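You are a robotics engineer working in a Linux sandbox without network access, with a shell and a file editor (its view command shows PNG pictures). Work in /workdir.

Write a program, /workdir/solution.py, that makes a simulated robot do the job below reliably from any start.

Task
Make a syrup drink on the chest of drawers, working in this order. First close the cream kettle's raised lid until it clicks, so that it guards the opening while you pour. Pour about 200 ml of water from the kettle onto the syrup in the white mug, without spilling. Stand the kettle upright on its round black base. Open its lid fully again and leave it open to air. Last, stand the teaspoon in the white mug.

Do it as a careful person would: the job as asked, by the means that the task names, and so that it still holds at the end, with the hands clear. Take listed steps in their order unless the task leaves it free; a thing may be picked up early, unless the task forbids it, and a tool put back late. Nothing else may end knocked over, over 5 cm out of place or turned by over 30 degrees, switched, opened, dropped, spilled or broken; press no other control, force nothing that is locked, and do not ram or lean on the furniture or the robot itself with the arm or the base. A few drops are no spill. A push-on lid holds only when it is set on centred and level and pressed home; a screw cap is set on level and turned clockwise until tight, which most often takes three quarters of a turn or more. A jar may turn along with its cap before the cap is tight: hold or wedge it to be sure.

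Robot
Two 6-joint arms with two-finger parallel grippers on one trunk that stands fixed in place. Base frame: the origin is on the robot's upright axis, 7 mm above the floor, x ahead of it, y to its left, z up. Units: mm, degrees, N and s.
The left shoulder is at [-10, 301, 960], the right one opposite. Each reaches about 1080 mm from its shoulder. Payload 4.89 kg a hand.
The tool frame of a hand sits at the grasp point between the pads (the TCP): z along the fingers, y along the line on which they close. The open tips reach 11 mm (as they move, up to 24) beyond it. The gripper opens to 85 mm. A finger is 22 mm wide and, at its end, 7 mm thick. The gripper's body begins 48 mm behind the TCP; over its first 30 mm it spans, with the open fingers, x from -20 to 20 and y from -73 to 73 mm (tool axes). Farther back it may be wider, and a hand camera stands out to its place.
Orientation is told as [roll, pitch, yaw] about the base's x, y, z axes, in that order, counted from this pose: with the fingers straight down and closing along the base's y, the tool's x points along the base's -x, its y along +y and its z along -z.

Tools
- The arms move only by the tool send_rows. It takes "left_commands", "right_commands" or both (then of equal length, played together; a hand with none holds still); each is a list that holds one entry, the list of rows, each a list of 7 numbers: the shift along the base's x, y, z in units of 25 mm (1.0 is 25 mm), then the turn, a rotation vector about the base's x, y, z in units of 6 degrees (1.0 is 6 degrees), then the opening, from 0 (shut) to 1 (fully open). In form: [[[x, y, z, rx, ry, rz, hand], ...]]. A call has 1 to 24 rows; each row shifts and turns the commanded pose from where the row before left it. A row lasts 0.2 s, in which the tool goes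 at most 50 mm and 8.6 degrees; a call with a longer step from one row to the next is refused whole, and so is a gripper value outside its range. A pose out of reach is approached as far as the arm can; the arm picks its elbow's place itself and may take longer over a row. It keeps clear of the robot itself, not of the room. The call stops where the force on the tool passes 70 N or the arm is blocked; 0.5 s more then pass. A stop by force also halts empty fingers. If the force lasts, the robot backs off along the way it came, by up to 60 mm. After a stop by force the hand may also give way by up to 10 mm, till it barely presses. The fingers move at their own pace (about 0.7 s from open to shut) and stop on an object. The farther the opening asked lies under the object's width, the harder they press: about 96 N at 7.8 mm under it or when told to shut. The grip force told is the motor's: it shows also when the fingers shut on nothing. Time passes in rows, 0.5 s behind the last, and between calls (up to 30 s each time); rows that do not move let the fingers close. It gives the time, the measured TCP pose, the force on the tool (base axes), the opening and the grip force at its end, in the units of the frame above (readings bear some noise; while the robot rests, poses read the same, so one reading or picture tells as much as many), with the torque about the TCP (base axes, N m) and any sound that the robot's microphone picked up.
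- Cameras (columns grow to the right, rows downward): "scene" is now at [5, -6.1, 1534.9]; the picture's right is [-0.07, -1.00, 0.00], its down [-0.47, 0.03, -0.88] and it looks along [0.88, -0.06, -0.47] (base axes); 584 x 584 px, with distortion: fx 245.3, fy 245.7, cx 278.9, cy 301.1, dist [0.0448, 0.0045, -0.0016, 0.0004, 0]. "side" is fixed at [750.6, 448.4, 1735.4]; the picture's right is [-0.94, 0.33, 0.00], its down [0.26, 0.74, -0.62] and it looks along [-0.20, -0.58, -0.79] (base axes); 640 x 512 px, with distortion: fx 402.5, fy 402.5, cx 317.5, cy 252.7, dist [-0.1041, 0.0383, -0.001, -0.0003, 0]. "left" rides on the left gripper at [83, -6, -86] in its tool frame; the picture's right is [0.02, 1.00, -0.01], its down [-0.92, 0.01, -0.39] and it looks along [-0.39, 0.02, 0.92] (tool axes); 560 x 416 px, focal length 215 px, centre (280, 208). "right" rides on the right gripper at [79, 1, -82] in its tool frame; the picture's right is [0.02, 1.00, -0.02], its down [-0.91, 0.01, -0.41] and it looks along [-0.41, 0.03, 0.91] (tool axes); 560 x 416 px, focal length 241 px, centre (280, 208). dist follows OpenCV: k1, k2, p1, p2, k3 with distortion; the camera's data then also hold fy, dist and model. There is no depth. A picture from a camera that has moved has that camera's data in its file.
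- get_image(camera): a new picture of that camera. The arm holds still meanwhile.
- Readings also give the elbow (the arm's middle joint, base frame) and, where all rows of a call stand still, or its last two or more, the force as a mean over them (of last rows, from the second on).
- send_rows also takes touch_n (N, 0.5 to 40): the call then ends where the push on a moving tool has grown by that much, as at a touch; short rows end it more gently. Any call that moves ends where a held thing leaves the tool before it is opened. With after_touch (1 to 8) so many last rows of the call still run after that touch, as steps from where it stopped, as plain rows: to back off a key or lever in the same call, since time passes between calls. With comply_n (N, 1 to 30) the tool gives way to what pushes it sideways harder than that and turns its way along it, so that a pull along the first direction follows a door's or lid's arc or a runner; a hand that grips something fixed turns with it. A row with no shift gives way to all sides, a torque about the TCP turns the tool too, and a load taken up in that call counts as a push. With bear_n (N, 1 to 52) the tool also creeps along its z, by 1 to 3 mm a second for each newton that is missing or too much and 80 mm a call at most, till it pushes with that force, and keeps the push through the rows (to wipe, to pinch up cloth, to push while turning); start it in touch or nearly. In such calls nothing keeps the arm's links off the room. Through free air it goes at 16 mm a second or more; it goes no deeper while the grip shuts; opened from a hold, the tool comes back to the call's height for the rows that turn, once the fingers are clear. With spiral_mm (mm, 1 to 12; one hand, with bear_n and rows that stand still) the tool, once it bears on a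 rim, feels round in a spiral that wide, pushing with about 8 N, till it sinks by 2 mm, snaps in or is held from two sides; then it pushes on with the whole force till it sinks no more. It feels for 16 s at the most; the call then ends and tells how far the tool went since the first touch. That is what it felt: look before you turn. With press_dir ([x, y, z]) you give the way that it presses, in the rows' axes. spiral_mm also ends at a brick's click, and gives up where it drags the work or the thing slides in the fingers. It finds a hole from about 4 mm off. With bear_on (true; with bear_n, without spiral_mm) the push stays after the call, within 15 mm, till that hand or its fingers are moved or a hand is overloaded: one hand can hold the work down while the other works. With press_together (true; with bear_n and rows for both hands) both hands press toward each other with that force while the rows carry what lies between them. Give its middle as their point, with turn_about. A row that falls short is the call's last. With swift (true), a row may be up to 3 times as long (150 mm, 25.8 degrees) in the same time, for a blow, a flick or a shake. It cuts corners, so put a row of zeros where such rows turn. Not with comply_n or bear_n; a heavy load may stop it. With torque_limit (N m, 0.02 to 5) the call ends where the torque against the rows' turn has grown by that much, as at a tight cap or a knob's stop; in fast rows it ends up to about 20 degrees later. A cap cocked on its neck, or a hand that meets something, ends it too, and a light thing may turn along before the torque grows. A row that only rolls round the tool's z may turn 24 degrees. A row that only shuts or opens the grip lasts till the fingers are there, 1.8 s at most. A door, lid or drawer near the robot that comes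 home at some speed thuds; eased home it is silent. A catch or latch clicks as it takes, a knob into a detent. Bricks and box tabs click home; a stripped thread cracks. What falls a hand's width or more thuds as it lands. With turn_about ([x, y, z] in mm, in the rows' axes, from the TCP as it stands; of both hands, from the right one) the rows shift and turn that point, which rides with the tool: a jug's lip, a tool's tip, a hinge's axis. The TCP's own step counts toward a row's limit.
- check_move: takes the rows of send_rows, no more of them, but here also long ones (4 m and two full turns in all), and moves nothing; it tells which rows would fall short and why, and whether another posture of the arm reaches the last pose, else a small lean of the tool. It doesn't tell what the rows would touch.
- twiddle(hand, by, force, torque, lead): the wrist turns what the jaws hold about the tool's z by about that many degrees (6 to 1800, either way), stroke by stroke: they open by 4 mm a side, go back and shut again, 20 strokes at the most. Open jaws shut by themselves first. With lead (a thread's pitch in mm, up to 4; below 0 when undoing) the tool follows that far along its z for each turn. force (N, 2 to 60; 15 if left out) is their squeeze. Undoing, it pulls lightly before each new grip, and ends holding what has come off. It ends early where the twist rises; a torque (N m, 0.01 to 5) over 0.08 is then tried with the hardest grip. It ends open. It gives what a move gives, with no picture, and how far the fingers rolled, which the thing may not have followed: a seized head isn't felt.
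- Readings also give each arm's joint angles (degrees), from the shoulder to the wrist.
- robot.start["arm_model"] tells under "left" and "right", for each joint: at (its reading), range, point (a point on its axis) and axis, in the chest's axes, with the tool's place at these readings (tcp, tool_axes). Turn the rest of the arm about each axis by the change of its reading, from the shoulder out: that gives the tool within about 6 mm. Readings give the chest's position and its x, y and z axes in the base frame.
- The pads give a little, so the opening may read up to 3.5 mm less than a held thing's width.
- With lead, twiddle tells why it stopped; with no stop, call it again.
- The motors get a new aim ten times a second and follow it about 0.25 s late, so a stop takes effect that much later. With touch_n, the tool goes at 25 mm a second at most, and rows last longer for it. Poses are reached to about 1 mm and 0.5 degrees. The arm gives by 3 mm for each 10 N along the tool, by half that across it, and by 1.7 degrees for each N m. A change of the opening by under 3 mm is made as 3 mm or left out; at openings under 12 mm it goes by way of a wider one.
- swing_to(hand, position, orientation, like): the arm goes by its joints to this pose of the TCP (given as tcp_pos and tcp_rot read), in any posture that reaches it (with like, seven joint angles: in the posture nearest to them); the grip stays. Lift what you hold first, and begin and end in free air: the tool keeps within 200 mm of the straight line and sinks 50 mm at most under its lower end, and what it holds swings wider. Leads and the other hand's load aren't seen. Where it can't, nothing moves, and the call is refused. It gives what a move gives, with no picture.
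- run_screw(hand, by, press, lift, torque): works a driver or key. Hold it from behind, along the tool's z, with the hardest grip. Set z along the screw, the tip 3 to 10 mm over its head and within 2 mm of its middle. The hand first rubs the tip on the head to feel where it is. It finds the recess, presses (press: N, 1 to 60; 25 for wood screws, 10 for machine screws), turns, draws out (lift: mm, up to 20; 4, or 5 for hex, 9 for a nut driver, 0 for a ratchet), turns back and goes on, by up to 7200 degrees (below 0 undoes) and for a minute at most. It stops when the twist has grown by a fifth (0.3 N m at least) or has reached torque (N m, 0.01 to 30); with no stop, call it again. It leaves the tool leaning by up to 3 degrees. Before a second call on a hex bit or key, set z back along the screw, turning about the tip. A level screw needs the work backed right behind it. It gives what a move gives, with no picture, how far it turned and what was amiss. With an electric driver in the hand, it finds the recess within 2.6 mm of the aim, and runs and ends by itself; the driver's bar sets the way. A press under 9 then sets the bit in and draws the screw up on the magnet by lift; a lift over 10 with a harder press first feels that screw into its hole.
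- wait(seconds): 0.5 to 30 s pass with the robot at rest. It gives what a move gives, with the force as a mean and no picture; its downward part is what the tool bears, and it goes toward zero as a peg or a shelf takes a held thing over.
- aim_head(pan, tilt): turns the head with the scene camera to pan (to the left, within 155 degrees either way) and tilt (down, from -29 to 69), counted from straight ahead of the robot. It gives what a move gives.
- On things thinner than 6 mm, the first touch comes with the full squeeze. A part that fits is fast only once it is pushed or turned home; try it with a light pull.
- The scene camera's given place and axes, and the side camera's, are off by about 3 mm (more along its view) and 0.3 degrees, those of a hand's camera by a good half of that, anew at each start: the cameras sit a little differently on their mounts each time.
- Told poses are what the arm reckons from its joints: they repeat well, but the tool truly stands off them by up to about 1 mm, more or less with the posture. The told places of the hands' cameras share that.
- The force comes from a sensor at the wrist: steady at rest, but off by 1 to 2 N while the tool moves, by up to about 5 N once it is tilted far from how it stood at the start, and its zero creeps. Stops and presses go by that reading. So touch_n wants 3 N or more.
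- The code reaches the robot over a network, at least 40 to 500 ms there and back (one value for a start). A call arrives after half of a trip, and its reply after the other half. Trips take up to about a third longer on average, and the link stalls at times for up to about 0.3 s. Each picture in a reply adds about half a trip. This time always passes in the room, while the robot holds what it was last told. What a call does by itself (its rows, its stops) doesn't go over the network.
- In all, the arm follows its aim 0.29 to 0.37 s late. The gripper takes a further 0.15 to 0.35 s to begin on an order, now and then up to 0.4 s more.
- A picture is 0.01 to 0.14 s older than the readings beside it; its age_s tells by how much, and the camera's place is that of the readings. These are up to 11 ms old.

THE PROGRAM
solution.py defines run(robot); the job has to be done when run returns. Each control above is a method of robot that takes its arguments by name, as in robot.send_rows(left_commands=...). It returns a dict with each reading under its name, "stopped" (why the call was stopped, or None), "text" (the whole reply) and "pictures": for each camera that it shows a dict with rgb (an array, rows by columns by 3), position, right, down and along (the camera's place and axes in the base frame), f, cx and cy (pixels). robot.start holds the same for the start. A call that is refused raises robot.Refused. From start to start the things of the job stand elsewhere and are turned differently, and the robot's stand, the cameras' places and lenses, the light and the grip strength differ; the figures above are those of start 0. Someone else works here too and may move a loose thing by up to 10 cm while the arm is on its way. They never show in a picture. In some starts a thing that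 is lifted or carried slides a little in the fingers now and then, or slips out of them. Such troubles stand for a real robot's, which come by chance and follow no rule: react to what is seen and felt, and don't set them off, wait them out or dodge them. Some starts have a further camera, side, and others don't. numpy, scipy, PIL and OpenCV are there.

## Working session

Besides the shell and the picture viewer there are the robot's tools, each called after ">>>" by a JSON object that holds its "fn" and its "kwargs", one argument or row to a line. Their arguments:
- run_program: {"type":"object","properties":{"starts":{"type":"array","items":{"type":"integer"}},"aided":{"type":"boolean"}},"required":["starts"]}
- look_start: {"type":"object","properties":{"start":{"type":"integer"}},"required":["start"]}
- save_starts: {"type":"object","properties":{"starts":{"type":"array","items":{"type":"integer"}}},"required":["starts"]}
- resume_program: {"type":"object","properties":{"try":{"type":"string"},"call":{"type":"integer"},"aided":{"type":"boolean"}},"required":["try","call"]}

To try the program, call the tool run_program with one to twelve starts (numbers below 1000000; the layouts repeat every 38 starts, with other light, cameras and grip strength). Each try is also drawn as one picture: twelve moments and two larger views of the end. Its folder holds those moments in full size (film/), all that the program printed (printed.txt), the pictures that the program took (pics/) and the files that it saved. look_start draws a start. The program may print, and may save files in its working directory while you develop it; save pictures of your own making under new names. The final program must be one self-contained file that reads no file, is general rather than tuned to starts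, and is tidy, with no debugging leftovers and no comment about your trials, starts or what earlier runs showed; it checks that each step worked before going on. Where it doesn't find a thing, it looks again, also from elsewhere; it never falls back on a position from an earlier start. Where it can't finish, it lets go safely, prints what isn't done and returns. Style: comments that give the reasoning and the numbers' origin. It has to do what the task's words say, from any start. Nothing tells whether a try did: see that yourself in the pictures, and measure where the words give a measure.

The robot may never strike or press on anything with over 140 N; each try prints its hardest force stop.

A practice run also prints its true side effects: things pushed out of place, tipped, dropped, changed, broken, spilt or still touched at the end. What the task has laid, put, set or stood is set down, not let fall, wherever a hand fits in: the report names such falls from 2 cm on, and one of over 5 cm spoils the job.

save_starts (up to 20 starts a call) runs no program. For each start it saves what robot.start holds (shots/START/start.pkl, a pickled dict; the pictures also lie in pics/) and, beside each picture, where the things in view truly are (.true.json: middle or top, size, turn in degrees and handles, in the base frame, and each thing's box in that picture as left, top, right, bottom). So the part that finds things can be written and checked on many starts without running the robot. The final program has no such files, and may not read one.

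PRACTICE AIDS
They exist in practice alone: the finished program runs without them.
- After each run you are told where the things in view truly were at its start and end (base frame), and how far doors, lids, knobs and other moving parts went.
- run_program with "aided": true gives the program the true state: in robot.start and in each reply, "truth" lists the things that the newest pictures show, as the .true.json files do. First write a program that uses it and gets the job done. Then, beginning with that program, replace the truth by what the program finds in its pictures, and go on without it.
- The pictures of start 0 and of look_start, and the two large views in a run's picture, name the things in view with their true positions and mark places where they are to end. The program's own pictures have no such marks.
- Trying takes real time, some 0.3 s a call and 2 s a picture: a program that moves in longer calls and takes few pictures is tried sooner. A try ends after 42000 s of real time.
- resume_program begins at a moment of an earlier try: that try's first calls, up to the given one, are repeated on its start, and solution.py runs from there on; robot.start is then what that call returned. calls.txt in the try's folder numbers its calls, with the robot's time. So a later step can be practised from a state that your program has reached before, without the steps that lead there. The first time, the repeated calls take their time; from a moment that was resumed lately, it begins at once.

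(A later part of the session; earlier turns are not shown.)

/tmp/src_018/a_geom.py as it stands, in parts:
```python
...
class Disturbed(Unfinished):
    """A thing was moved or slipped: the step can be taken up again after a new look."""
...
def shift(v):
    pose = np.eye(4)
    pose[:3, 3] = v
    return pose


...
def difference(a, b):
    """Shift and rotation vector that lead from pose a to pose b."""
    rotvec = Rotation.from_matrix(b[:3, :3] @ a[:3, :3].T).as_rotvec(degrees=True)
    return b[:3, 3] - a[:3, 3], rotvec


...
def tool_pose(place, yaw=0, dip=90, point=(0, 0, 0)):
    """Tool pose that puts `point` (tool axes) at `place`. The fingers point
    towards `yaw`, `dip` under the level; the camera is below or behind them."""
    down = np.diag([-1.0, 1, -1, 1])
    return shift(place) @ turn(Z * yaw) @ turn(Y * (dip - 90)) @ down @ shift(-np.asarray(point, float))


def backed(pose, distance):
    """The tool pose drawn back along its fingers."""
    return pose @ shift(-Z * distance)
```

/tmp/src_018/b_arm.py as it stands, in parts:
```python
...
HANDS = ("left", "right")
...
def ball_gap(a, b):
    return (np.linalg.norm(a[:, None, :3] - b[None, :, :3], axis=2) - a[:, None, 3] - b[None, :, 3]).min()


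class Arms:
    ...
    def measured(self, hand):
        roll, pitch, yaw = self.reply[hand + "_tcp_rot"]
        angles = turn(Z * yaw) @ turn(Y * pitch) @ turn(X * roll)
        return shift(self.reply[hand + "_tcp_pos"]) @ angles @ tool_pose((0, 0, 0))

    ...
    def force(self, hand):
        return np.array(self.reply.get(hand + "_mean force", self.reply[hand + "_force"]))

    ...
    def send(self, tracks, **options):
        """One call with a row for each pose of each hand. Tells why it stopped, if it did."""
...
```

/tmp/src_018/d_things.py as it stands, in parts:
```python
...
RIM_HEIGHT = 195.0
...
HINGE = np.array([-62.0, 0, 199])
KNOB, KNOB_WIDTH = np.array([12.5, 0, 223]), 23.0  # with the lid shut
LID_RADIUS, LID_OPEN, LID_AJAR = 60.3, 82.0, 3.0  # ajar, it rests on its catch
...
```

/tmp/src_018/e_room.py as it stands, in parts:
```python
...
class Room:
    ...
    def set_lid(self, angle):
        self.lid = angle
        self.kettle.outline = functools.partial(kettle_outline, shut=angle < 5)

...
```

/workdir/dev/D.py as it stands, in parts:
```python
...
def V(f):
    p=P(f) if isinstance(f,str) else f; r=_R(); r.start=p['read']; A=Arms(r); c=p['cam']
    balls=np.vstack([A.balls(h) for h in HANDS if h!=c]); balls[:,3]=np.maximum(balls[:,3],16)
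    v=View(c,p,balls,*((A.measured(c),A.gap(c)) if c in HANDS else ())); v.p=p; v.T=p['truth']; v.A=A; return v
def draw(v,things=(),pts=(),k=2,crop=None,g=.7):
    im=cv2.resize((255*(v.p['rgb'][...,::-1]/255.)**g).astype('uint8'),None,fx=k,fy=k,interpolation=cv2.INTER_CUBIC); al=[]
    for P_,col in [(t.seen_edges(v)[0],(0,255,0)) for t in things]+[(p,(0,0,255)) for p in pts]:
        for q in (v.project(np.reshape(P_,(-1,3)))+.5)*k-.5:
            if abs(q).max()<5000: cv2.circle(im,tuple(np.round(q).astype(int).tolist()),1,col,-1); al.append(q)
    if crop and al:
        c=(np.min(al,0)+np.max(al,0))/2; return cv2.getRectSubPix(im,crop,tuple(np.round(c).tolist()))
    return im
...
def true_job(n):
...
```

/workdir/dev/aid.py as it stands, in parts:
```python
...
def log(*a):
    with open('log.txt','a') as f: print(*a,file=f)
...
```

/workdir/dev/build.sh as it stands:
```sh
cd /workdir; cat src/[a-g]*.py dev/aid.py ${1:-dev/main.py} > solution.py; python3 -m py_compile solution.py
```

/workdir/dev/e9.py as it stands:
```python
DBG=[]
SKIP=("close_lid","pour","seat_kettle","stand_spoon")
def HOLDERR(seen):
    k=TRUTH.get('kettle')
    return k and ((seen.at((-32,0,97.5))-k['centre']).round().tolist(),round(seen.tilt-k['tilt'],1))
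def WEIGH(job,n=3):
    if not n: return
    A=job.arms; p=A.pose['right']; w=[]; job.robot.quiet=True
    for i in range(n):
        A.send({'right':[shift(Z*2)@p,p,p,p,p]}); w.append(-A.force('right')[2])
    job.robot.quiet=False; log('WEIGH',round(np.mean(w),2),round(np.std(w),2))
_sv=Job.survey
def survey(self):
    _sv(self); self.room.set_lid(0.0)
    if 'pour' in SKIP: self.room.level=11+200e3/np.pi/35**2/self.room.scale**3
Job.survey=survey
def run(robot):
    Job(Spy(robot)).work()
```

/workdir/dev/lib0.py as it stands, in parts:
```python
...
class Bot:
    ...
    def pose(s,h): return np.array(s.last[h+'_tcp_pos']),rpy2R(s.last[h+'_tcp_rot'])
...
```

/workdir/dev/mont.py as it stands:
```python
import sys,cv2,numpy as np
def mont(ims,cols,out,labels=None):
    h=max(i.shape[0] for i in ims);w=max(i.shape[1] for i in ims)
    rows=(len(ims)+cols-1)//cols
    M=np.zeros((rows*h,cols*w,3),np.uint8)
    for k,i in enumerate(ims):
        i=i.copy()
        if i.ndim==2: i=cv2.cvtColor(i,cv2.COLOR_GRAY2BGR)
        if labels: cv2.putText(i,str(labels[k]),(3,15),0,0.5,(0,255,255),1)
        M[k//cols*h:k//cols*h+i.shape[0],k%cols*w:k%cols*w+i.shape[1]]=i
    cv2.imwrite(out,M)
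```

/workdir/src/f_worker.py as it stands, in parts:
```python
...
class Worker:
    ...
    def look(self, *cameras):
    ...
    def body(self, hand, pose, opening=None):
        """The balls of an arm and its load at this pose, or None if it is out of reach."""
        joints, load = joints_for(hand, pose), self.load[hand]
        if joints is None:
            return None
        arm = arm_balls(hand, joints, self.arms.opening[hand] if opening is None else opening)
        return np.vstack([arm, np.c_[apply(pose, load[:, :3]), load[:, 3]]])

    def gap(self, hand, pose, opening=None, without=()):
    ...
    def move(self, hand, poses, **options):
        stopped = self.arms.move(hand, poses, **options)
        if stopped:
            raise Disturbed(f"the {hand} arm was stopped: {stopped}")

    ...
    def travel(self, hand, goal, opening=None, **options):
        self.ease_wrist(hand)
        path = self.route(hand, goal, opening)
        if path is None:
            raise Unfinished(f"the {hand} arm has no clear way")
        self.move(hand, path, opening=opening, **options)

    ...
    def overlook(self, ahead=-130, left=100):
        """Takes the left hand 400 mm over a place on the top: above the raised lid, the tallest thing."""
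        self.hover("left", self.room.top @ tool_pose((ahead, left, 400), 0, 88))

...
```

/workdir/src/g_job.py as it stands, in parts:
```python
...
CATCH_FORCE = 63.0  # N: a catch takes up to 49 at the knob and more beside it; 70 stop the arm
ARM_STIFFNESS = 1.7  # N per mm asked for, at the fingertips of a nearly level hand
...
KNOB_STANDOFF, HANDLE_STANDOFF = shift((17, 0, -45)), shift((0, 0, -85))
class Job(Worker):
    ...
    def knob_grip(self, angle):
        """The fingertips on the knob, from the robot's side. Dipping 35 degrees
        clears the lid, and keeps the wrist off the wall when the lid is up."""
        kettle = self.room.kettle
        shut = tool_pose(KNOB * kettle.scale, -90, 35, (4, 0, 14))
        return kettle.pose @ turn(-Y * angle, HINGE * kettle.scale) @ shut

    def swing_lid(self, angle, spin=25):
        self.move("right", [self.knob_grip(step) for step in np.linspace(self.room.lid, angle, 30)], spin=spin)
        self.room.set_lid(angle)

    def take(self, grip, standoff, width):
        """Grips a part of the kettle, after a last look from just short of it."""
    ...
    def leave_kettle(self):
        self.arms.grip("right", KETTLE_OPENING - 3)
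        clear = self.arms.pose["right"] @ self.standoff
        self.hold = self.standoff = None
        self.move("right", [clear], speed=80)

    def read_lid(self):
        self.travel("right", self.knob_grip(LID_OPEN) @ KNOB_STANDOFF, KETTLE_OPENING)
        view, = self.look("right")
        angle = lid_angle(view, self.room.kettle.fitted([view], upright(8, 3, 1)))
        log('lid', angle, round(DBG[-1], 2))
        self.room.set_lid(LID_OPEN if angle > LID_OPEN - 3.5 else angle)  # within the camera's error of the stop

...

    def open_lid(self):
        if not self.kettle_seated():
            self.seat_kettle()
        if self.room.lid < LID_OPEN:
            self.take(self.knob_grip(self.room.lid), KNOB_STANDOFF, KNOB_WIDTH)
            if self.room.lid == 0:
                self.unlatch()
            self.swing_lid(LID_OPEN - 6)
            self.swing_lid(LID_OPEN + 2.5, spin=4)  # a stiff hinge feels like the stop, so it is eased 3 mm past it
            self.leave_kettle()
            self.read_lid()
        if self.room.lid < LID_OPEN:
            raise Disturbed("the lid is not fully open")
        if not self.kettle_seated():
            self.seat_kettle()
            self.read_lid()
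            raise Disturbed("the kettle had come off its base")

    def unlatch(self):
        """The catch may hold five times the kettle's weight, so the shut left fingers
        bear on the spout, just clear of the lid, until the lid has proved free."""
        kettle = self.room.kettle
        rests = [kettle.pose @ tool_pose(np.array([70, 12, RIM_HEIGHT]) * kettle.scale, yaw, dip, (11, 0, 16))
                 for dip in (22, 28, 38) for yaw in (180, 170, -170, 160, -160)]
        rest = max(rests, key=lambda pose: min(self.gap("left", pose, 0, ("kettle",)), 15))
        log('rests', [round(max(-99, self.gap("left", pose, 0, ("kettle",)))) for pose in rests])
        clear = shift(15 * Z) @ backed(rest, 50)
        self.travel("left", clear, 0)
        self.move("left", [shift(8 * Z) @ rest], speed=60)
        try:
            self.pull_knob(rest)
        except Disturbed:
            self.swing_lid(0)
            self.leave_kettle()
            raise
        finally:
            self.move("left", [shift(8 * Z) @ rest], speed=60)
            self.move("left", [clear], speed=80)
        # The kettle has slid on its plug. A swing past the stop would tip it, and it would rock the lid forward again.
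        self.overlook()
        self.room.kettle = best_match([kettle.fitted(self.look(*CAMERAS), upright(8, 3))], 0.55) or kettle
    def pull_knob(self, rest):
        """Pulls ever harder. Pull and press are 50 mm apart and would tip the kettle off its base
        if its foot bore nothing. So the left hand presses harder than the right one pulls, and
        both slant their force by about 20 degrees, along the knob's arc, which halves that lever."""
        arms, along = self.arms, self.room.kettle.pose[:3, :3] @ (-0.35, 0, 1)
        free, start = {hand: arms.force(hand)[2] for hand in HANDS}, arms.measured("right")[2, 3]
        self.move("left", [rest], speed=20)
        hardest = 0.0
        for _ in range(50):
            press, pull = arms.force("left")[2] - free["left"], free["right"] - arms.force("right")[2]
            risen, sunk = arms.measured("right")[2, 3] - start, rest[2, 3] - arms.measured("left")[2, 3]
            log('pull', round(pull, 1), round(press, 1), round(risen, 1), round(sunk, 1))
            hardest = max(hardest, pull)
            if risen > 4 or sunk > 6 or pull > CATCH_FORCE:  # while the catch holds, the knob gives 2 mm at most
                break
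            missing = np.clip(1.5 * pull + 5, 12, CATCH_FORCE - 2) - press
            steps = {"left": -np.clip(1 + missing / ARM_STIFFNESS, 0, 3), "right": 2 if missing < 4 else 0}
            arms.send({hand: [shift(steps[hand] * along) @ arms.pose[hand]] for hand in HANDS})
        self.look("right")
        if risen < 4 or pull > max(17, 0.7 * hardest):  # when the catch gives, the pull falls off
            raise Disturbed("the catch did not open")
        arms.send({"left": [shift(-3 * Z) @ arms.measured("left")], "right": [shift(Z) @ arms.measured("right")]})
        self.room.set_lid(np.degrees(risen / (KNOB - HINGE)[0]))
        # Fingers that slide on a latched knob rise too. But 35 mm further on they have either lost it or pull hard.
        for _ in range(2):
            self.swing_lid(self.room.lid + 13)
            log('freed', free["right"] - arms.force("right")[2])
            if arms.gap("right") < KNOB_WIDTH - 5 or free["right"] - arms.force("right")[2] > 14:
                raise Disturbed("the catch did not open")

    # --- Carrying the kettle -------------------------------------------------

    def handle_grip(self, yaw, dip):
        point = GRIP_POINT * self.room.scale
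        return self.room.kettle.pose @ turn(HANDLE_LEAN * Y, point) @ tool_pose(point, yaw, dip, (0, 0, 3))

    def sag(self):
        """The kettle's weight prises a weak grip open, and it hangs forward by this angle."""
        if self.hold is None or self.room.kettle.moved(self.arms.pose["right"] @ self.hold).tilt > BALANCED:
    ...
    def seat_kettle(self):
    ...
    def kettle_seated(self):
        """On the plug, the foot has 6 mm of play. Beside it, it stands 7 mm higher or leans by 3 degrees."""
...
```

```bash
cd /workdir && for n in 266 267 268 286; do echo "=== $n"; awk '/^rests/{f=1} /^lid/{f=0} f' runs/026_start$n/log.txt | cut -c1-80 > /tmp/x; sed -n 4,4p /tmp/x; tail -21 /tmp/x | head -19; done; grep -n "BASE_RADIUS.*=\|def body_radius" -A2 src/d_things.py
```

```text
=== 266
  #169 193.9 l [755.6, -217.4, 995.7] F [-1.5, 1.1, 2.9] g 0.0 65
pull 21.0 36.8 0.4 -2.2
  #178 203.3 l [754.5, -215.4, 995.1] F [0.4, -13.2, 38.9] g 0.0 64
  #178 203.3 r [749.3, -284.0, 1016.3] F [0.1, 16.2, -24.1] g 22.0 81
pull 23.4 39.7 0.8 -2.1
  #179 204.4 l [754.5, -214.0, 995.2] F [1.4, -10.3, 39.5] g 0.0 65
  #179 204.4 r [748.7, -285.8, 1026.7] F [-0.5, 11.8, -7.5] g 22.0 81
pull 6.8 40.3 11.2 -2.2
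  #181 205.6 l [754.6, -213.0, 995.1] F [-0.9, -0.5, 5.3] g 0.0 64
  #181 205.6 r [749.0, -285.5, 1027.3] F [-0.1, 0.6, -3.7] g 22.0 80
  #182 207.4 r [746.8, -303.3, 1044.3] F [-3.4, -2.3, 6.8] g 22.0 81
freed -7.5
  #183 208.9 r [745.4, -318.4, 1053.8] F [-2.4, -2.5, 3.8] g 22.0 80
freed -4.5
  #184 210.1 l [755.4, -217.6, 1002.1] F [-1.9, 0.8, -1.6] g 0.0 64
  #185 211.7 l [760.9, -171.4, 1027.0] F [-2.1, 1.2, -1.1] g 0.0 65
  #186 216.8 l [697.8, -0.8, 1172.3] F [0.2, -0.4, -0.5] g 85.3 0
  #190 220.2 r [738.9, -370.5, 1060.1] F [0.6, -6.0, 2.3] g 22.0 81
  #191 223.2 r [737.5, -380.3, 1055.7] F [2.2, 0.8, 1.1] g 22.0 81
  #192 225.1 r [737.8, -380.2, 1056.5] F [0.04, -0.11, -0.31] g 46.8 0
=== 267
  #159 182.8 l [786.5, -18.2, 1055.3] F [2.9, -0.3, 9.1] g 0.0 45
pull 13.8 22.7 0.1 -2.6
  #166 189.3 l [785.7, -17.8, 1054.6] F [8.2, -10.0, 29.6] g 0.0 46
  #166 189.3 r [792.9, -87.7, 1076.1] F [-2.7, 8.4, -14.4] g 23.0 63
pull 16.0 28.4 0.2 -2.5
  #167 190.2 l [785.8, -16.7, 1054.8] F [3.6, -9.3, 31.1] g 0.0 46
  #167 190.2 r [792.5, -89.6, 1084.2] F [-3.4, 6.7, -5.1] g 23.7 63
pull 6.7 29.9 8.3 -2.7
  #169 191.3 l [785.4, -16.8, 1054.6] F [2.2, -1.6, 7.6] g 0.0 46
  #169 191.3 r [792.2, -89.5, 1083.5] F [0.4, -0.2, -4.5] g 23.0 63
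  #170 192.8 r [792.9, -104.4, 1103.0] F [-1.7, -4.5, 4.8] g 23.0 62
freed -3.1999999999999997
  #171 194.3 r [794.1, -118.6, 1113.8] F [-3.5, -2.8, 2.5] g 23.0 63
freed -0.8999999999999999
  #172 195.2 l [786.4, -18.0, 1060.2] F [1.7, 0.0, 0.8] g 0.0 46
  #173 196.8 l [783.7, 27.6, 1086.3] F [1.7, -0.5, 1.0] g 0.0 46
  #174 201.7 l [693.4, 191.7, 1223.0] F [0.4, -0.2, -0.2] g 84.8 0
  #178 204.7 r [797.3, -176.7, 1121.6] F [-1.0, -1.8, -0.6] g 23.0 62
  #179 207.7 r [798.6, -187.3, 1117.6] F [-1.8, 1.5, -2.6] g 23.0 63
  #180 209.8 r [798.6, -187.4, 1117.7] F [-1.33, 2.81, 0.53] g 46.7 0
=== 268
  #161 181.2 l [743.5, -185.9, 1020.0] F [3.0, -0.5, 7.8] g 0.0 48
pull 12.2 20.2 0.2 -3.9
  #166 185.7 l [743.0, -185.2, 1019.9] F [4.3, -9.6, 25.5] g 0.0 48
  #166 185.7 r [740.0, -252.0, 1038.3] F [2.2, 9.9, -15.3] g 22.4 66
pull 15.9 26.1 0.3 -4.0
  #167 186.6 l [742.7, -183.5, 1019.9] F [4.5, -8.9, 29.3] g 0.0 48
  #167 186.6 r [739.3, -253.0, 1046.3] F [1.3, 5.5, -3.7] g 22.8 66
pull 4.3 29.9 8.3 -4.0
  #169 187.7 l [742.6, -183.9, 1019.6] F [2.6, -1.2, 5.3] g 0.0 48
  #169 187.7 r [739.2, -253.3, 1045.5] F [1.3, -1.4, -3.6] g 22.4 66
  #170 189.2 r [737.6, -268.9, 1064.6] F [-0.9, -1.5, 5.5] g 22.4 66
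freed -4.9
  #171 190.5 r [736.1, -283.2, 1075.4] F [-0.6, -1.5, 4.5] g 22.4 65
freed -3.9
  #172 191.4 l [743.9, -185.8, 1024.0] F [1.9, -0.2, -1.0] g 0.0 48
  #173 193.0 l [747.7, -138.7, 1050.0] F [1.9, -0.6, -1.4] g 0.0 48
  #174 197.9 l [680.7, 29.7, 1192.8] F [0.4, -0.4, -0.2] g 85.1 0
  #178 200.9 r [729.1, -338.8, 1082.9] F [2.5, -0.2, 6.0] g 22.4 66
  #179 203.8 r [727.7, -350.3, 1080.4] F [3.1, -0.2, 7.6] g 22.4 66
  #180 205.6 r [728.7, -350.2, 1079.0] F [2.74, -0.68, 3.34] g 47.1 0
=== 286
  #174 198.6 l [707.1, -124.2, 1037.1] F [4.8, -3.9, 12.3] g 0.0 52
pull 29.7 46.2 0.6 -3.6
  #188 212.1 l [705.5, -121.7, 1036.0] F [7.1, -19.2, 54.2] g 0.0 56
  #188 212.1 r [704.1, -194.5, 1057.0] F [-1.2, 20.1, -32.1] g 22.9 65
pull 33.7 51.8 0.8 -3.5
  #189 213.1 l [705.8, -119.4, 1036.0] F [3.5, -16.8, 61.8] g 0.0 55
  #189 213.1 r [703.3, -198.9, 1076.8] F [-4.0, 8.7, 0.0] g 22.9 64
pull 1.6 59.4 20.6 -3.5
  #191 214.2 l [706.0, -119.6, 1035.9] F [4.3, -4.1, 8.5] g 0.0 55
  #191 214.2 r [703.4, -199.2, 1076.7] F [-1.2, 0.0, -3.9] g 22.9 65
  #192 216.2 r [702.3, -220.5, 1091.2] F [-4.7, -2.6, 4.3] g 22.9 65
freed -2.6999999999999997
  #193 217.5 r [701.2, -237.2, 1099.4] F [-5.0, -3.4, 2.0] g 22.9 65
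freed -0.3999999999999999
  #194 218.5 l [707.9, -124.7, 1040.7] F [3.7, -1.6, 1.7] g 0.0 53
  #195 220.1 l [711.0, -78.0, 1066.2] F [3.6, -2.2, 1.8] g 0.0 52
  #196 225.0 l [643.6, 92.0, 1205.6] F [0.2, 0.1, -0.7] g 85.1 0
  #200 227.7 r [697.3, -282.1, 1101.2] F [-2.5, 0.9, 1.3] g 22.9 65
  #201 230.7 r [696.9, -294.2, 1098.2] F [1.1, 2.5, 3.2] g 22.9 65
  #202 232.2 r [697.0, -294.2, 1098.1] F [-0.61, 1.67, 0.76] g 46.8 0
8:BASE_RADIUS, BASE_HEIGHT = 89.5, 23.0
9-FOOT_HEIGHT = 16.0  # of the kettle on its base, whose plug reaches into the foot
10-RIM_HEIGHT = 195.0
--
24:def body_radius(height):
25-    return np.interp(height, (22, RIM_HEIGHT), (79.2, 60.8))
26-
```

```bash
cd /workdir && cp -r src /tmp/src_026 && python3 - <<'E'
s=open('src/g_job.py').read()
i=s.index('    def open_lid(self):'); k=s.index('    # --- Carrying the kettle')
new='''    def open_lid(self):
        if not self.kettle_seated():
            self.seat_kettle()
        if self.room.lid < LID_OPEN:
            self.take(self.knob_grip(self.room.lid), KNOB_STANDOFF, KNOB_WIDTH)
            if self.room.lid == 0:
                self.raise_latched_lid()
            else:
                self.raise_lid()
            self.read_lid()
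        if self.room.lid < LID_OPEN:
            raise Disturbed("the lid is not fully open")
        if not self.kettle_seated():
            self.seat_kettle()
            self.read_lid()
            raise Disturbed("the kettle had come off its base")

    def raise_lid(self):
        self.swing_lid(max(self.room.lid, LID_OPEN - 6))
        self.swing_lid(LID_OPEN + 2.5, spin=4)  # a stiff hinge feels like the stop, so it is eased 3 mm past it
        self.leave_kettle()

    def raise_latched_lid(self):
        """The catch may hold five times the kettle's weight, so the shut
        left fingers bear on the spout meanwhile, just clear of the lid."""
        kettle = self.room.kettle
        rests = [kettle.pose @ tool_pose(np.array([70, 12, RIM_HEIGHT]) * kettle.scale, yaw, dip, (11, 0, 16))
                 for dip in (22, 28, 38) for yaw in (180, 170, -170, 160, -160)]
        rest = max(rests, key=lambda pose: min(self.gap("left", pose, 0, ("kettle",)), 15))
        log('rests', [round(max(-99, self.gap("left", pose, 0, ("kettle",)))) for pose in rests])
        clear = shift(15 * Z) @ backed(rest, 50)
        self.travel("left", clear, 0)
        self.move("left", [shift(8 * Z) @ rest], speed=60)
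        try:
            self.unlatch(rest)
        except Disturbed:
            self.swing_lid(0)
            self.leave_kettle()
            raise
        else:
            self.raise_lid()
        finally:
            self.move("left", [shift(8 * Z) @ rest], speed=40)
            self.move("left", [clear], speed=80)
        self.overlook()

    def unlatch(self, rest):
        """Pulls ever harder. Pull and press are 57 mm apart and would tip the kettle forward. So the
        pull leans back, and the press is half as hard again, which keeps the foot from slipping."""
        arms, kettle = self.arms, self.room.kettle
        free, start = {hand: arms.force(hand)[2] for hand in HANDS}, arms.measured("right")[2, 3]
        self.move("left", [rest], speed=20)
        touch, forward, hardest = arms.measured("left"), kettle.pose[:3, 0], 0.0
        for _ in range(50):
            press, pull = arms.force("left")[2] - free["left"], free["right"] - arms.force("right")[2]
            risen, sunk = arms.measured("right")[2, 3] - start, rest[2, 3] - arms.measured("left")[2, 3]
            log('pull', round(pull, 1), round(press, 1), round(risen, 1), round(sunk, 1))
            hardest = max(hardest, pull)
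            if risen > 4 or sunk > 6 or pull > CATCH_FORCE:  # while the catch holds, the knob gives 2 mm at most
                break
            missing = np.clip(1.5 * pull + 5, 12, CATCH_FORCE - 2) - press
            steps = {"left": -np.clip(1 + missing / ARM_STIFFNESS, 0, 3) * Z, "right": (2 * Z - 0.4 * forward) * (missing < 4)}
            arms.send({hand: [shift(steps[hand]) @ arms.pose[hand]] for hand in HANDS})
        self.look("right")
        if risen < 4 or pull > max(17, 0.7 * hardest):  # when the catch gives, the pull falls off
            raise Disturbed("the catch did not open")
        arms.send({"left": [shift(-16 / ARM_STIFFNESS * Z) @ arms.measured("left")], "right": [shift(Z) @ arms.measured("right")]})
        slid = difference(touch, arms.measured("left"))[0] @ forward  # the fingertips have gone along with the kettle
        log('slid', round(slid, 1))
        kettle.pose = shift(slid * forward) @ kettle.pose
        self.room.set_lid(np.degrees(risen / (KNOB - HINGE)[0]))
        # Fingers that slide on a latched knob rise too. But 35 mm further on they have either lost it or pull hard.
        for _ in range(2):
            self.swing_lid(self.room.lid + 13)
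            log('freed', round(free["right"] - arms.force("right")[2], 1))
            if arms.gap("right") < KNOB_WIDTH - 5 or free["right"] - arms.force("right")[2] > 14:
                raise Disturbed("the catch did not open")

'''
open('src/g_job.py','w').write(s[:i]+new+s[k:])
E
sh dev/build.sh dev/e9.py; cat > /tmp/t.py <<'E'
exec(open('/workdir/dev/D.py').read())
import os
for n in sorted(map(int,os.listdir('/workdir/shots')))[:38:3]:
    try: j=true_job(n)
    except Exception as e: print(n,'x'); continue
    k=j.room.kettle; j.room.set_lid(0)
    R0=j.body('right',j.knob_grip(0),23)
    rests=[k.pose@tool_pose(np.array([70,12,RIM_HEIGHT])*k.scale,yaw,dip,(11,0,16)) for dip in (22,28,38) for yaw in (180,170,-170,160,-160)]
    out=[]
    for r in rests:
        L=j.body('left',r,0)
        if L is None: continue
        g=[ball_gap(L,j.body('right',p,w)) for p,w in [(j.knob_grip(a),23) for a in range(0,86,12)]+[(j.knob_grip(84),47),(j.knob_grip(84)@KNOB_STANDOFF,47)] if j.body('right',p,w) is not None]
        out.append((round(g[0]),round(min(g))))
    print(n,out[:8])
E
python3 /tmp/t.py; for n in 266 267 268 286 237 273 274; do echo $n $(grep -A2 -m1 '== open_lid' runs/026_start$n/log.txt | tail -1 | cut -c1-10); done; grep -A12 '^lean 12' runs/026_start248/log.txt | tail -12 | cut -c1-90
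```

```text
0 [(23, 23), (23, 23), (23, 23), (19, 19), (21, 21), (21, 21), (22, 22), (12, 12)]
3 [(24, 24), (24, 24), (25, 25), (24, 24), (21, 21), (23, 23), (23, 23), (24, 24)]
6 [(24, 24), (24, 24), (25, 25), (24, 24), (21, 21), (23, 23), (23, 23), (24, 24)]
9 [(24, 24), (24, 24), (25, 25), (24, 24), (21, 21), (23, 23), (23, 23), (24, 24)]
12 [(23, 23), (23, 23), (24, 24), (22, 22), (20, 20), (22, 22), (22, 22), (22, 22)]
15 [(24, 24), (24, 24), (25, 25), (24, 24), (21, 21), (23, 23), (23, 23), (24, 24)]
18 [(25, 25), (25, 25), (26, 26), (25, 25), (22, 22), (24, 24), (24, 24), (24, 24)]
21 [(24, 24), (24, 24), (25, 25), (24, 24), (21, 21), (23, 23), (23, 23), (24, 24)]
24 [(25, 25), (25, 25), (26, 26), (25, 25), (22, 22), (24, 24), (24, 24), (24, 24)]
27 [(23, 23), (23, 23), (24, 24), (22, 22), (20, 20), (22, 22), (22, 22), (22, 22)]
30 [(24, 24), (24, 24), (25, 25), (24, 24), (21, 21), (23, 23), (23, 23), (24, 24)]
33 [(25, 25), (25, 25), (26, 26), (25, 25), (22, 22), (24, 24), (24, 24), (24, 24)]
36 [(26, 26), (26, 26), (27, 27), (22, 22), (24, 24), (24, 24), (24, 24), (15, 15)]
266 #161 181
267 #151 170
268 #153 169
286 #166 186
237 #175 179
273 #153 193
274 #171 189
  #145 174.6 r [729.4, -320.5, 996.0] F [1.0, -0.2, -16.1] g 25.5 39
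  #146 179.4 r [728.7, -320.6, 979.7] F [0.1, -0.1, -13.9] g 25.5 39 stopped in row 19 (ri
  #147 180.6 r [728.9, -320.3, 980.3] F [0.01, 0.18, -12.99] g 26.0 21
  #148 183.3 r [699.3, -327.9, 961.5] F [-0.6, 0.2, 0.2] g 24.8 18
  #149 186.1 r [700.0, -327.6, 962.4] F [0.35, 0.8, -4.97] g 47.6 0
  #150 188.1 r [618.9, -350.2, 965.7] F [0.9, 0.2, -4.2] g 47.6 0
seat 0.87 [ 1.2  3.4 -0.7] 0.7 None
== open_lid
seat 0.87 [ 1.2  3.5 -0.8] 0.7 None
  #157 193.3 r [660.6, -186.3, 1067.6] F [-0.8, -1.1, -2.9] g 50.4 0
take 0.93 [-2.9 -0.2  0.5]
  #161 195.9 r [707.9, -190.3, 1055.3] F [-0.5, -1.0, -3.3] g 50.4 0
```

>>> {"fn": "resume_program", "kwargs": {
  "try": "026_start237",
  "call": 171
}}

```text
start 237: the program ran to its end; ended at 327 s after 110 calls; force stops 0; side effects: none; picture: runs/027_start237/film.png
truly, at the start (base frame, mm): kettle lid middle [794.0, -151.0, 1082.0], turned to 82.0 degrees (shut 0.0, open 82.0); kettle middle [791.0, -129.0, 924.0], turned -85.0 degrees; mug middle [813.0, 117.0, 857.0], turned 131.0 degrees; kettle base middle [789.0, -97.0, 821.0], turned -85.0 degrees; teaspoon middle [797.0, 319.0, 817.0], turned 63.0 degrees
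truly, at the end (base frame, mm): kettle lid middle [795.0, -154.0, 1082.0], turned to 81.9 degrees (shut 0.0, open 82.0); kettle middle [792.0, -132.0, 924.0], turned -85.0 degrees; mug middle [813.0, 117.0, 857.0], turned 131.0 degrees; kettle base middle [789.0, -98.0, 821.0], turned -85.0 degrees; teaspoon middle [797.0, 319.0, 817.0], turned 63.0 degrees
truly, parts that move: kettle lid turns from 0 (shut) to 82 (open) degrees: 82 at the start, -0 to 82 on the way, 81.9 at the end; kettle switch turns from 0 (shut) to 14 (open) degrees: 0 at the start, 0 to 0 on the way, 0 at the end; top chest drawer slides from 0 (shut) to 343 (open) mm: 0 at the start, 0 to 0 on the way, 0 at the end
Trouble: the catch did not open.
```

>>> {"fn": "resume_program", "kwargs": {
  "try": "026_start266",
  "call": 157
}}

```text
start 266: the program ran to its end; ended at 271 s after 58 calls; force stops 0; side effects: none; picture: runs/028_start266/film.png
truly, at the start (base frame, mm): kettle lid middle [755.0, -349.0, 1036.0], turned to 82.0 degrees (shut 0.0, open 82.0); kettle middle [757.0, -328.0, 881.0], turned -97.0 degrees; mug middle [827.0, -72.0, 817.0], turned 98.0 degrees; kettle base middle [760.0, -297.0, 782.0], turned -97.0 degrees; teaspoon middle [830.0, 129.0, 778.0], turned -89.0 degrees
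truly, at the end (base frame, mm): kettle lid middle [756.0, -351.0, 1036.0], turned to 81.9 degrees (shut 0.0, open 82.0); kettle middle [757.0, -329.0, 882.0], turned -94.0 degrees; mug middle [827.0, -72.0, 817.0], turned 98.0 degrees; kettle base middle [760.0, -297.0, 782.0], turned -97.0 degrees; teaspoon middle [830.0, 129.0, 778.0], turned -89.0 degrees
truly, parts that move: kettle lid turns from 0 (shut) to 82 (open) degrees: 82 at the start, -0 to 82 on the way, 81.9 at the end; kettle switch turns from 0 (shut) to 14 (open) degrees: 0 at the start, 0 to 0 on the way, 0 at the end; top chest drawer slides from 0 (shut) to 334 (open) mm: 0 at the start, 0 to 0 on the way, 0 at the end
```

>>> {"fn": "resume_program", "kwargs": {
  "try": "026_start273",
  "call": 149
}}

```text
start 273: the program ran to its end; ended at 291 s after 64 calls; force stops 0; side effects: none; picture: runs/029_start273/film.png
truly, at the start (base frame, mm): kettle lid middle [788.0, -179.0, 1048.0], turned to 82.0 degrees (shut 0.0, open 82.0); kettle middle [787.0, -157.0, 893.0], turned -88.0 degrees; mug middle [795.0, 92.0, 827.0], turned 122.0 degrees; kettle base middle [786.0, -127.0, 792.0], turned -88.0 degrees; teaspoon middle [626.0, 375.0, 788.0], turned -54.0 degrees; tumbler middle [716.0, 208.0, 826.0], turned -129.0 degrees
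truly, at the end (base frame, mm): kettle lid middle [789.0, -178.0, 1048.0], turned to 81.8 degrees (shut 0.0, open 82.0); kettle middle [787.0, -157.0, 893.0], turned -86.0 degrees; mug middle [795.0, 92.0, 827.0], turned 122.0 degrees; kettle base middle [786.0, -127.0, 792.0], turned -88.0 degrees; teaspoon middle [626.0, 375.0, 788.0], turned -54.0 degrees
truly, parts that move: kettle lid turns from 0 (shut) to 82 (open) degrees: 82 at the start, -0 to 82 on the way, 81.8 at the end; kettle switch turns from 0 (shut) to 14 (open) degrees: 0 at the start, 0 to 0 on the way, 0 at the end; top chest drawer slides from 0 (shut) to 336 (open) mm: 0 at the start, 0 to 0 on the way, 0 at the end
```

```bash
cd /workdir; for d in $(ls -d runs/* | tail -3); do echo "=== $d"; awk '/^rests/{f=1} /^== clear/{f=0} f' $d/log.txt | cut -c1-80 > /tmp/x; sed -n 4,4p /tmp/x; grep -B9 -A40 '^slid' /tmp/x; done
```

```text
=== runs/027_start237
  #28 217.2 l [770.3, -18.1, 1040.0] F [1.2, -0.7, 4.2] g 0.0 24
pull 40.6 63.2 1.1 -2.4
  #91 295.9 l [769.2, -20.3, 1038.9] F [2.4, -3.2, 61.5] g 0.0 22
  #91 295.9 r [778.8, -90.0, 1061.4] F [-2.7, 9.1, -44.2] g 23.7 30
pull 44.0 63.4 1.4 -2.4
  #92 296.8 l [768.9, -17.9, 1038.9] F [1.2, 3.9, 59.9] g 0.0 21
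  #92 296.8 r [778.8, -96.3, 1085.9] F [2.7, -5.1, -6.8] g 22.8 30
pull 6.6 61.8 25.9 -2.4
  #94 298.0 l [768.5, -17.2, 1038.7] F [3.4, -2.3, 16.8] g 0.0 22
  #94 298.0 r [779.2, -96.7, 1087.6] F [-1.0, -1.2, -5.3] g 22.8 29
slid 3.8
  #95 300.1 r [781.5, -119.3, 1098.3] F [2.1, -4.0, 0.9] g 23.7 30
freed -1.1
  #96 301.3 r [782.8, -136.0, 1105.6] F [3.7, -3.7, 0.7] g 23.7 30
freed -0.9
  #97 303.4 r [786.0, -178.8, 1106.3] F [1.4, -4.5, -0.8] g 23.7 30
  #98 306.2 r [786.0, -186.9, 1103.7] F [-0.1, 2.5, -0.2] g 23.7 29
  #99 308.3 r [786.0, -187.0, 1103.7] F [0.16, -1.53, -1.42] g 47.6 0
  #100 309.8 r [740.3, -203.8, 1104.5] F [0.5, -2.1, -0.7] g 47.6 0
  #101 310.9 l [770.5, -20.5, 1044.4] F [0.9, -0.2, -2.2] g 0.0 22
  #102 312.3 l [766.8, 25.5, 1070.9] F [0.6, 0.0, -2.4] g 0.0 22
  #103 317.1 l [670.0, 190.1, 1208.9] F [0.0, 0.0, -0.4] g 84.8 0
  #104 318.6 r [740.2, -200.7, 1105.0] F [-0.1, -2.5, -1.6] g 50.4 0
lid 83.5 0.29
seat 0.92 [-0.7 -2.   1.7] 0.3 None
=== runs/028_start266
  #28 224.2 l [755.6, -218.7, 995.7] F [-2.4, 1.7, 4.3] g 0.0 64
pull 26.5 41.5 0.4 -2.4
  #39 235.6 l [755.4, -219.3, 995.1] F [1.2, -3.7, 47.3] g 0.0 64
  #39 235.6 r [751.3, -287.1, 1015.9] F [-1.2, 7.2, -27.9] g 22.0 81
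pull 29.2 47.9 0.4 -2.3
  #40 236.6 l [755.2, -217.8, 994.9] F [1.5, 0.1, 49.3] g 0.0 64
  #40 236.6 r [750.2, -289.8, 1029.3] F [-1.7, 2.5, -8.6] g 22.4 81
pull 9.9 49.9 13.8 -2.1
  #42 237.9 l [755.3, -217.5, 994.6] F [0.6, -1.1, 16.7] g 0.0 65
  #42 237.9 r [750.5, -290.1, 1029.7] F [-3.5, 1.2, -5.8] g 22.4 81
slid 1.2
  #43 239.7 r [748.7, -308.5, 1046.5] F [-0.9, -5.8, 6.7] g 22.4 80
freed -5.4
  #44 241.2 r [747.1, -323.3, 1055.6] F [-0.6, -6.9, 5.6] g 22.4 81
freed -4.3
  #45 243.7 r [741.9, -376.4, 1061.0] F [-0.6, -6.4, 3.5] g 22.4 81
  #46 246.7 r [741.9, -383.8, 1056.9] F [4.6, 3.8, 2.2] g 22.0 81
  #47 249.0 r [741.6, -383.9, 1056.9] F [0.41, 0.55, -0.28] g 46.8 0
  #48 250.6 r [693.5, -392.4, 1057.6] F [0.2, 0.0, 0.6] g 46.8 0
  #49 251.9 l [755.9, -219.2, 1000.3] F [-2.1, 1.7, -1.2] g 0.0 64
  #50 253.5 l [761.1, -172.9, 1026.0] F [-1.6, 0.6, -1.1] g 0.0 64
  #51 258.5 l [699.3, 0.6, 1170.2] F [0.3, -0.1, 0.0] g 85.3 0
  #52 260.3 r [694.2, -388.5, 1058.1] F [0.4, -0.5, 0.4] g 50.0 0
lid 83.0 0.73
seat 0.92 [ 0.  -0.  -0.9] 0.6 None
=== runs/029_start273
  #28 236.7 l [768.2, -50.4, 1007.8] F [1.0, 0.1, 6.9] g 0.0 30
pull 41.5 64.3 1.5 -3.4
  #45 255.1 l [767.7, -49.8, 1006.8] F [2.1, -3.5, 64.9] g 0.0 30
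  #45 255.1 r [774.7, -118.3, 1028.5] F [-1.2, 6.5, -43.0] g 23.1 42
pull 44.4 64.6 1.9 -3.3
  #46 256.2 l [766.9, -47.7, 1007.0] F [3.8, 2.2, 63.3] g 0.0 30
  #46 256.2 r [774.2, -125.0, 1053.2] F [2.0, -7.0, -3.8] g 22.5 42
pull 5.2 63.0 26.6 -3.5
  #48 257.6 l [766.2, -46.8, 1006.6] F [4.1, -1.1, 19.1] g 0.0 29
  #48 257.6 r [773.8, -125.6, 1055.9] F [1.7, -4.6, -2.3] g 22.5 42
slid 3.7
  #49 259.9 r [775.5, -147.0, 1063.6] F [3.0, -7.4, 2.4] g 23.1 41
freed -1.0
  #50 261.4 r [776.6, -163.3, 1070.3] F [3.0, -6.7, 1.6] g 23.1 42
freed -0.2
  #51 263.5 r [778.9, -203.4, 1071.7] F [4.2, -4.4, 2.2] g 23.1 42
  #52 266.6 r [779.6, -213.6, 1068.7] F [4.7, 0.3, 0.9] g 23.1 42
  #53 269.1 r [779.5, -213.2, 1068.6] F [3.08, -1.73, 2.72] g 46.8 0
  #54 270.8 r [733.2, -228.3, 1069.4] F [3.2, -2.0, 3.3] g 46.8 0
  #55 272.0 l [767.6, -50.6, 1011.1] F [1.4, 0.1, 0.1] g 0.0 30
  #56 273.7 l [765.6, -4.4, 1037.6] F [1.2, 0.4, 0.1] g 0.0 30
  #57 278.8 l [679.7, 158.7, 1180.5] F [0.2, -0.3, 0.4] g 85.2 0
  #58 280.6 r [732.8, -224.6, 1070.8] F [3.4, -2.3, 2.7] g 50.1 0
lid 82.5 0.83
seat 0.9 [-0.8  3.8 -0.1] 0.6 None
```

```bash
cd /workdir && awk '/^rests/{f=1} /^== open/{f=0} f' runs/027_start237/log.txt | cut -c1-80 | sed -n '22,85p'
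```

```text
  #34 222.5 r [778.3, -87.9, 1060.2] F [-2.4, -0.4, -16.6] g 23.7 30
pull 17.2 31.8 0.5 -3.1
  #35 223.3 l [769.7, -18.5, 1039.3] F [1.4, -1.6, 32.1] g 0.0 25
  #35 223.3 r [778.3, -87.4, 1060.4] F [-1.9, 0.6, -19.8] g 23.7 30
pull 20.4 34.2 0.7 -2.9
  #36 224.2 l [769.8, -18.6, 1039.3] F [1.7, -1.8, 33.3] g 0.0 24
  #36 224.2 r [778.5, -87.6, 1060.5] F [-1.2, 2.3, -24.8] g 23.7 30
pull 25.4 35.4 0.8 -2.9
  #37 225.1 l [769.7, -18.5, 1039.2] F [2.3, -3.2, 39.3] g 0.0 24
  #37 225.1 r [778.5, -87.5, 1060.6] F [-2.5, 1.6, -23.4] g 23.7 29
pull 24.0 41.4 0.9 -2.8
  #38 225.9 l [769.7, -18.6, 1039.2] F [2.3, -2.5, 41.6] g 0.0 24
  #38 225.9 r [778.6, -87.7, 1060.6] F [-0.1, 3.9, -28.4] g 23.7 30
pull 29.0 43.7 0.9 -2.8
  #39 226.8 l [769.6, -18.5, 1039.1] F [4.1, -4.0, 47.7] g 0.0 24
  #39 226.8 r [778.5, -87.6, 1061.0] F [-1.6, 3.9, -27.2] g 23.7 30
pull 27.8 49.8 1.3 -2.7
  #40 227.6 l [769.5, -18.5, 1039.1] F [3.4, -2.8, 48.4] g 0.0 24
  #40 227.6 r [778.5, -87.6, 1061.2] F [-1.9, 4.2, -30.6] g 23.7 30
pull 31.2 50.5 1.5 -2.7
  #41 228.5 l [769.0, -18.0, 1039.0] F [3.7, -3.0, 51.5] g 0.0 24
  #41 228.5 r [778.1, -87.2, 1061.4] F [-1.8, 5.3, -34.2] g 23.7 30
pull 34.8 53.6 1.7 -2.6
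  #42 229.3 l [768.6, -18.0, 1038.9] F [4.5, -3.9, 57.5] g 0.0 24
  #42 229.3 r [777.7, -87.5, 1061.2] F [-2.2, 6.9, -35.7] g 23.7 29
pull 36.3 59.6 1.5 -2.5
  #43 230.2 l [768.9, -17.9, 1038.9] F [3.7, -3.8, 59.7] g 0.0 25
  #43 230.2 r [778.1, -87.4, 1061.3] F [-2.3, 6.9, -39.1] g 23.7 30
pull 39.7 61.8 1.6 -2.5
  #44 231.1 l [768.8, -19.5, 1038.8] F [3.9, -7.4, 58.9] g 0.0 25
  #44 231.1 r [776.8, -86.9, 1065.8] F [-4.4, 10.1, -37.8] g 23.7 30
pull 38.4 61.0 6.1 -2.4
  #46 232.1 r [776.3, -86.4, 1065.6] F [-0.8, 1.9, -0.1] g 23.7 29
  #47 235.1 r [777.4, -86.8, 1064.4] F [0.98, -0.85, -1.53] g 47.6 0
  #48 236.5 r [731.3, -90.9, 1071.2] F [1.2, -2.2, 0.0] g 47.6 0
  #49 238.2 l [770.8, -18.1, 1044.9] F [0.5, 0.1, -2.8] g 0.0 24
  #50 239.6 l [767.1, 28.0, 1070.5] F [0.8, 0.1, -2.3] g 0.0 25
  #51 243.9 l [419.9, 380.6, 1280.3] F [-0.1, -0.4, -0.5] g 85.3 0
  #52 248.8 r [400.7, -380.8, 1280.0] F [0.2, 0.4, 1.1] g 85.3 0
  #57 255.6 l [706.0, 162.4, 1215.0] F [-0.2, 0.6, 0.3] g 85.3 0
  #59 259.4 r [707.4, -98.1, 1214.5] F [-0.8, 0.3, 0.6] g 85.3 0
  #61 261.9 r [636.8, -168.3, 1119.6] F [0.8, -1.2, -0.3] g 85.3 0
  #63 266.2 r [741.0, -204.0, 1105.4] F [0.5, -1.4, -1.1] g 50.4 0
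lid 0.0 -0.02
rests [24, 20, 24, 5, 21, 22, 22, 23, 22, 14, 20, 21, 12, 22, 4]
  #74 280.1 l [767.5, 25.3, 1069.8] F [0.5, 0.0, -1.5] g 0.0 22
  #75 281.8 l [770.7, -20.8, 1043.9] F [0.6, 0.7, -1.9] g 0.0 22
  #76 282.8 l [770.7, -20.8, 1039.9] F [1.2, -0.4, 4.0] g 0.0 23
pull -0.1 5.9 0.0 -3.4
  #77 283.7 l [770.5, -20.6, 1039.8] F [1.9, -0.7, 10.2] g 0.0 22
  #77 283.7 r [779.2, -89.5, 1059.9] F [-0.7, -3.1, 0.5] g 23.7 29
pull -0.7 12.1 -0.1 -3.3
  #78 284.5 l [770.3, -20.4, 1039.7] F [1.4, 0.4, 12.8] g 0.0 22
  #78 284.5 r [779.1, -89.3, 1059.9] F [-0.9, -1.6, -4.6] g 23.7 30
pull 4.4 14.7 -0.1 -3.2
  #79 285.4 l [770.4, -20.7, 1039.7] F [1.2, 0.0, 12.3] g 0.0 22
  #79 285.4 r [779.2, -89.7, 1060.1] F [-1.4, -2.1, -11.6] g 23.7 30
pull 11.4 14.2 0.1 -3.2
  #80 286.3 l [770.2, -20.8, 1039.6] F [1.4, -0.4, 19.0] g 0.0 22
  #80 286.3 r [779.1, -89.9, 1060.1] F [-3.0, -1.6, -13.4] g 23.7 29
pull 13.2 20.9 0.1 -3.1
  #81 287.1 l [769.9, -20.7, 1039.5] F [2.9, -1.6, 24.4] g 0.0 22
  #81 287.1 r [779.0, -90.0, 1060.2] F [-0.6, 0.8, -18.4] g 23.7 30
pull 18.2 26.3 0.2 -3.0
```

```bash
cd /workdir && cat > /tmp/t.py <<'E'
exec(open('/workdir/dev/D.py').read())
fs=sorted(glob.glob('/workdir/runs/027_start237/p0[49][35]_right*'))
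print(fs)
mont([draw(V(f),k=1) for f in fs],2,'/tmp/a.png')
E
python3 /tmp/t.py; grep -n "steps = {" -B3 -A3 src/g_job.py
```

```text
['/workdir/runs/027_start237/p045_right_open_.pkl', '/workdir/runs/027_start237/p093_right_open_.pkl']
153-            if risen > 4 or sunk > 6 or pull > CATCH_FORCE:  # while the catch holds, the knob gives 2 mm at most
154-                break
155-            missing = np.clip(1.5 * pull + 5, 12, CATCH_FORCE - 2) - press
156:            steps = {"left": -np.clip(1 + missing / ARM_STIFFNESS, 0, 3) * Z, "right": (2 * Z - 0.4 * forward) * (missing < 4)}
157-            arms.send({hand: [shift(steps[hand]) @ arms.pose[hand]] for hand in HANDS})
158-        self.look("right")
159-        if risen < 4 or pull > max(17, 0.7 * hardest):  # when the catch gives, the pull falls off
```

View /tmp/a.png

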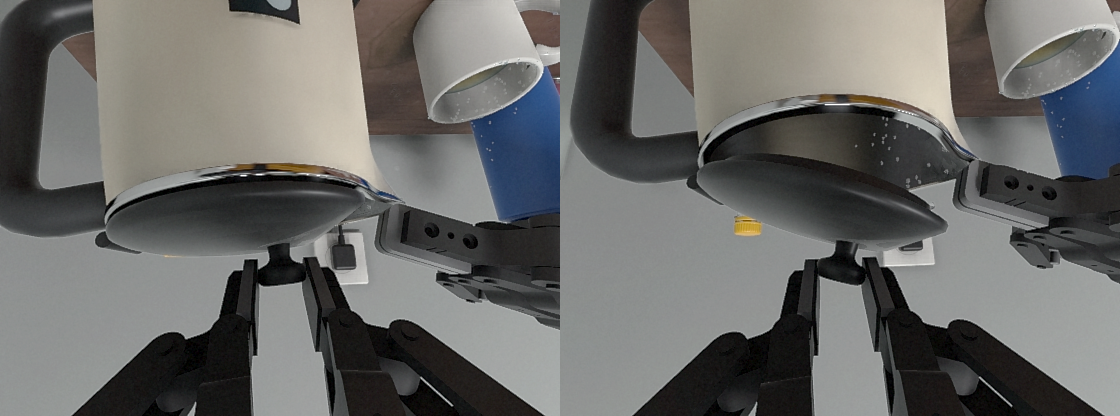

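```bash
cd /workdir && python3 - <<'E'
s=open('src/g_job.py').read()
def rep(a,b):
    global s
    assert a in s, a; s=s.replace(a,b)
rep('''        """Pulls ever harder. Pull and press are 57 mm apart and would tip the kettle forward. So the
        pull leans back, and the press is half as hard again, which keeps the foot from slipping."""''',
'''        """Pulls ever harder. Pull and press are 57 mm apart and would tip the kettle off its base
        if its foot bore nothing. So the left hand presses harder than the right one pulls, and
        both slant their force by 20 degrees, along the knob's arc, which shortens that lever."""''')
rep('''            steps = {"left": -np.clip(1 + missing / ARM_STIFFNESS, 0, 3) * Z, "right": (2 * Z - 0.4 * forward) * (missing < 4)}
            arms.send({hand: [shift(steps[hand]) @ arms.pose[hand]] for hand in HANDS})''',
'''            steps = {"left": -np.clip(1 + missing / ARM_STIFFNESS, 0, 3), "right": 2 if missing < 4 else 0}
            arms.send({hand: [shift(steps[hand] * (Z - 0.35 * forward)) @ arms.pose[hand]] for hand in HANDS})''')
rep('''        arms.send({"left": [shift(-16 / ARM_STIFFNESS * Z) @ arms.measured("left")], "right": [shift(Z) @ arms.measured("right")]})
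''','''        # The gripped knob twists the lid a little all the way up; 16 N on the spout keep the kettle level.
        arms.send({"left": [shift(-16 / ARM_STIFFNESS * Z) @ arms.measured("left")],
                   "right": [shift(Z) @ arms.measured("right")]})
''')
open('src/g_job.py','w').write(s)
E
sh dev/build.sh; cat dev/final.py
```

```text
import glob,re,ast
HEAD='''"""Makes a syrup drink: shuts the kettle's lid, pours 200 ml into the white mug,
stands the kettle on its base, opens its lid again and stands the teaspoon in the mug.

Every place, height and size is measured in the pictures; only the things' shapes
are known beforehand. The water is measured by its level in the mug. Each step is
checked by sight, sound or force, and is taken up again after a new look if a
thing was moved or has slipped.
"""

'''
TAIL='''

def run(robot):
    Job(robot).work()
'''
s=''.join(open(f).read() for f in sorted(glob.glob('/workdir/src/[a-g]*.py')))
s='\n'.join(l for l in s.split('\n') if not re.match(r'\s*(log\(|DBG\.|WEIGH\(|steps = \[s for s|self\.look\("right"\)$)',l))
s=HEAD+s.rstrip()+'\n'+TAIL
assert not re.search(r'DBG|WEIGH|HOLDERR|SKIP|\.tag|[^.]log\(',s)
ast.parse(s); open('/workdir/solution.py','w').write(s); print(len(s.split('\n')),'lines, longest',max(map(len,s.split('\n'))))
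```

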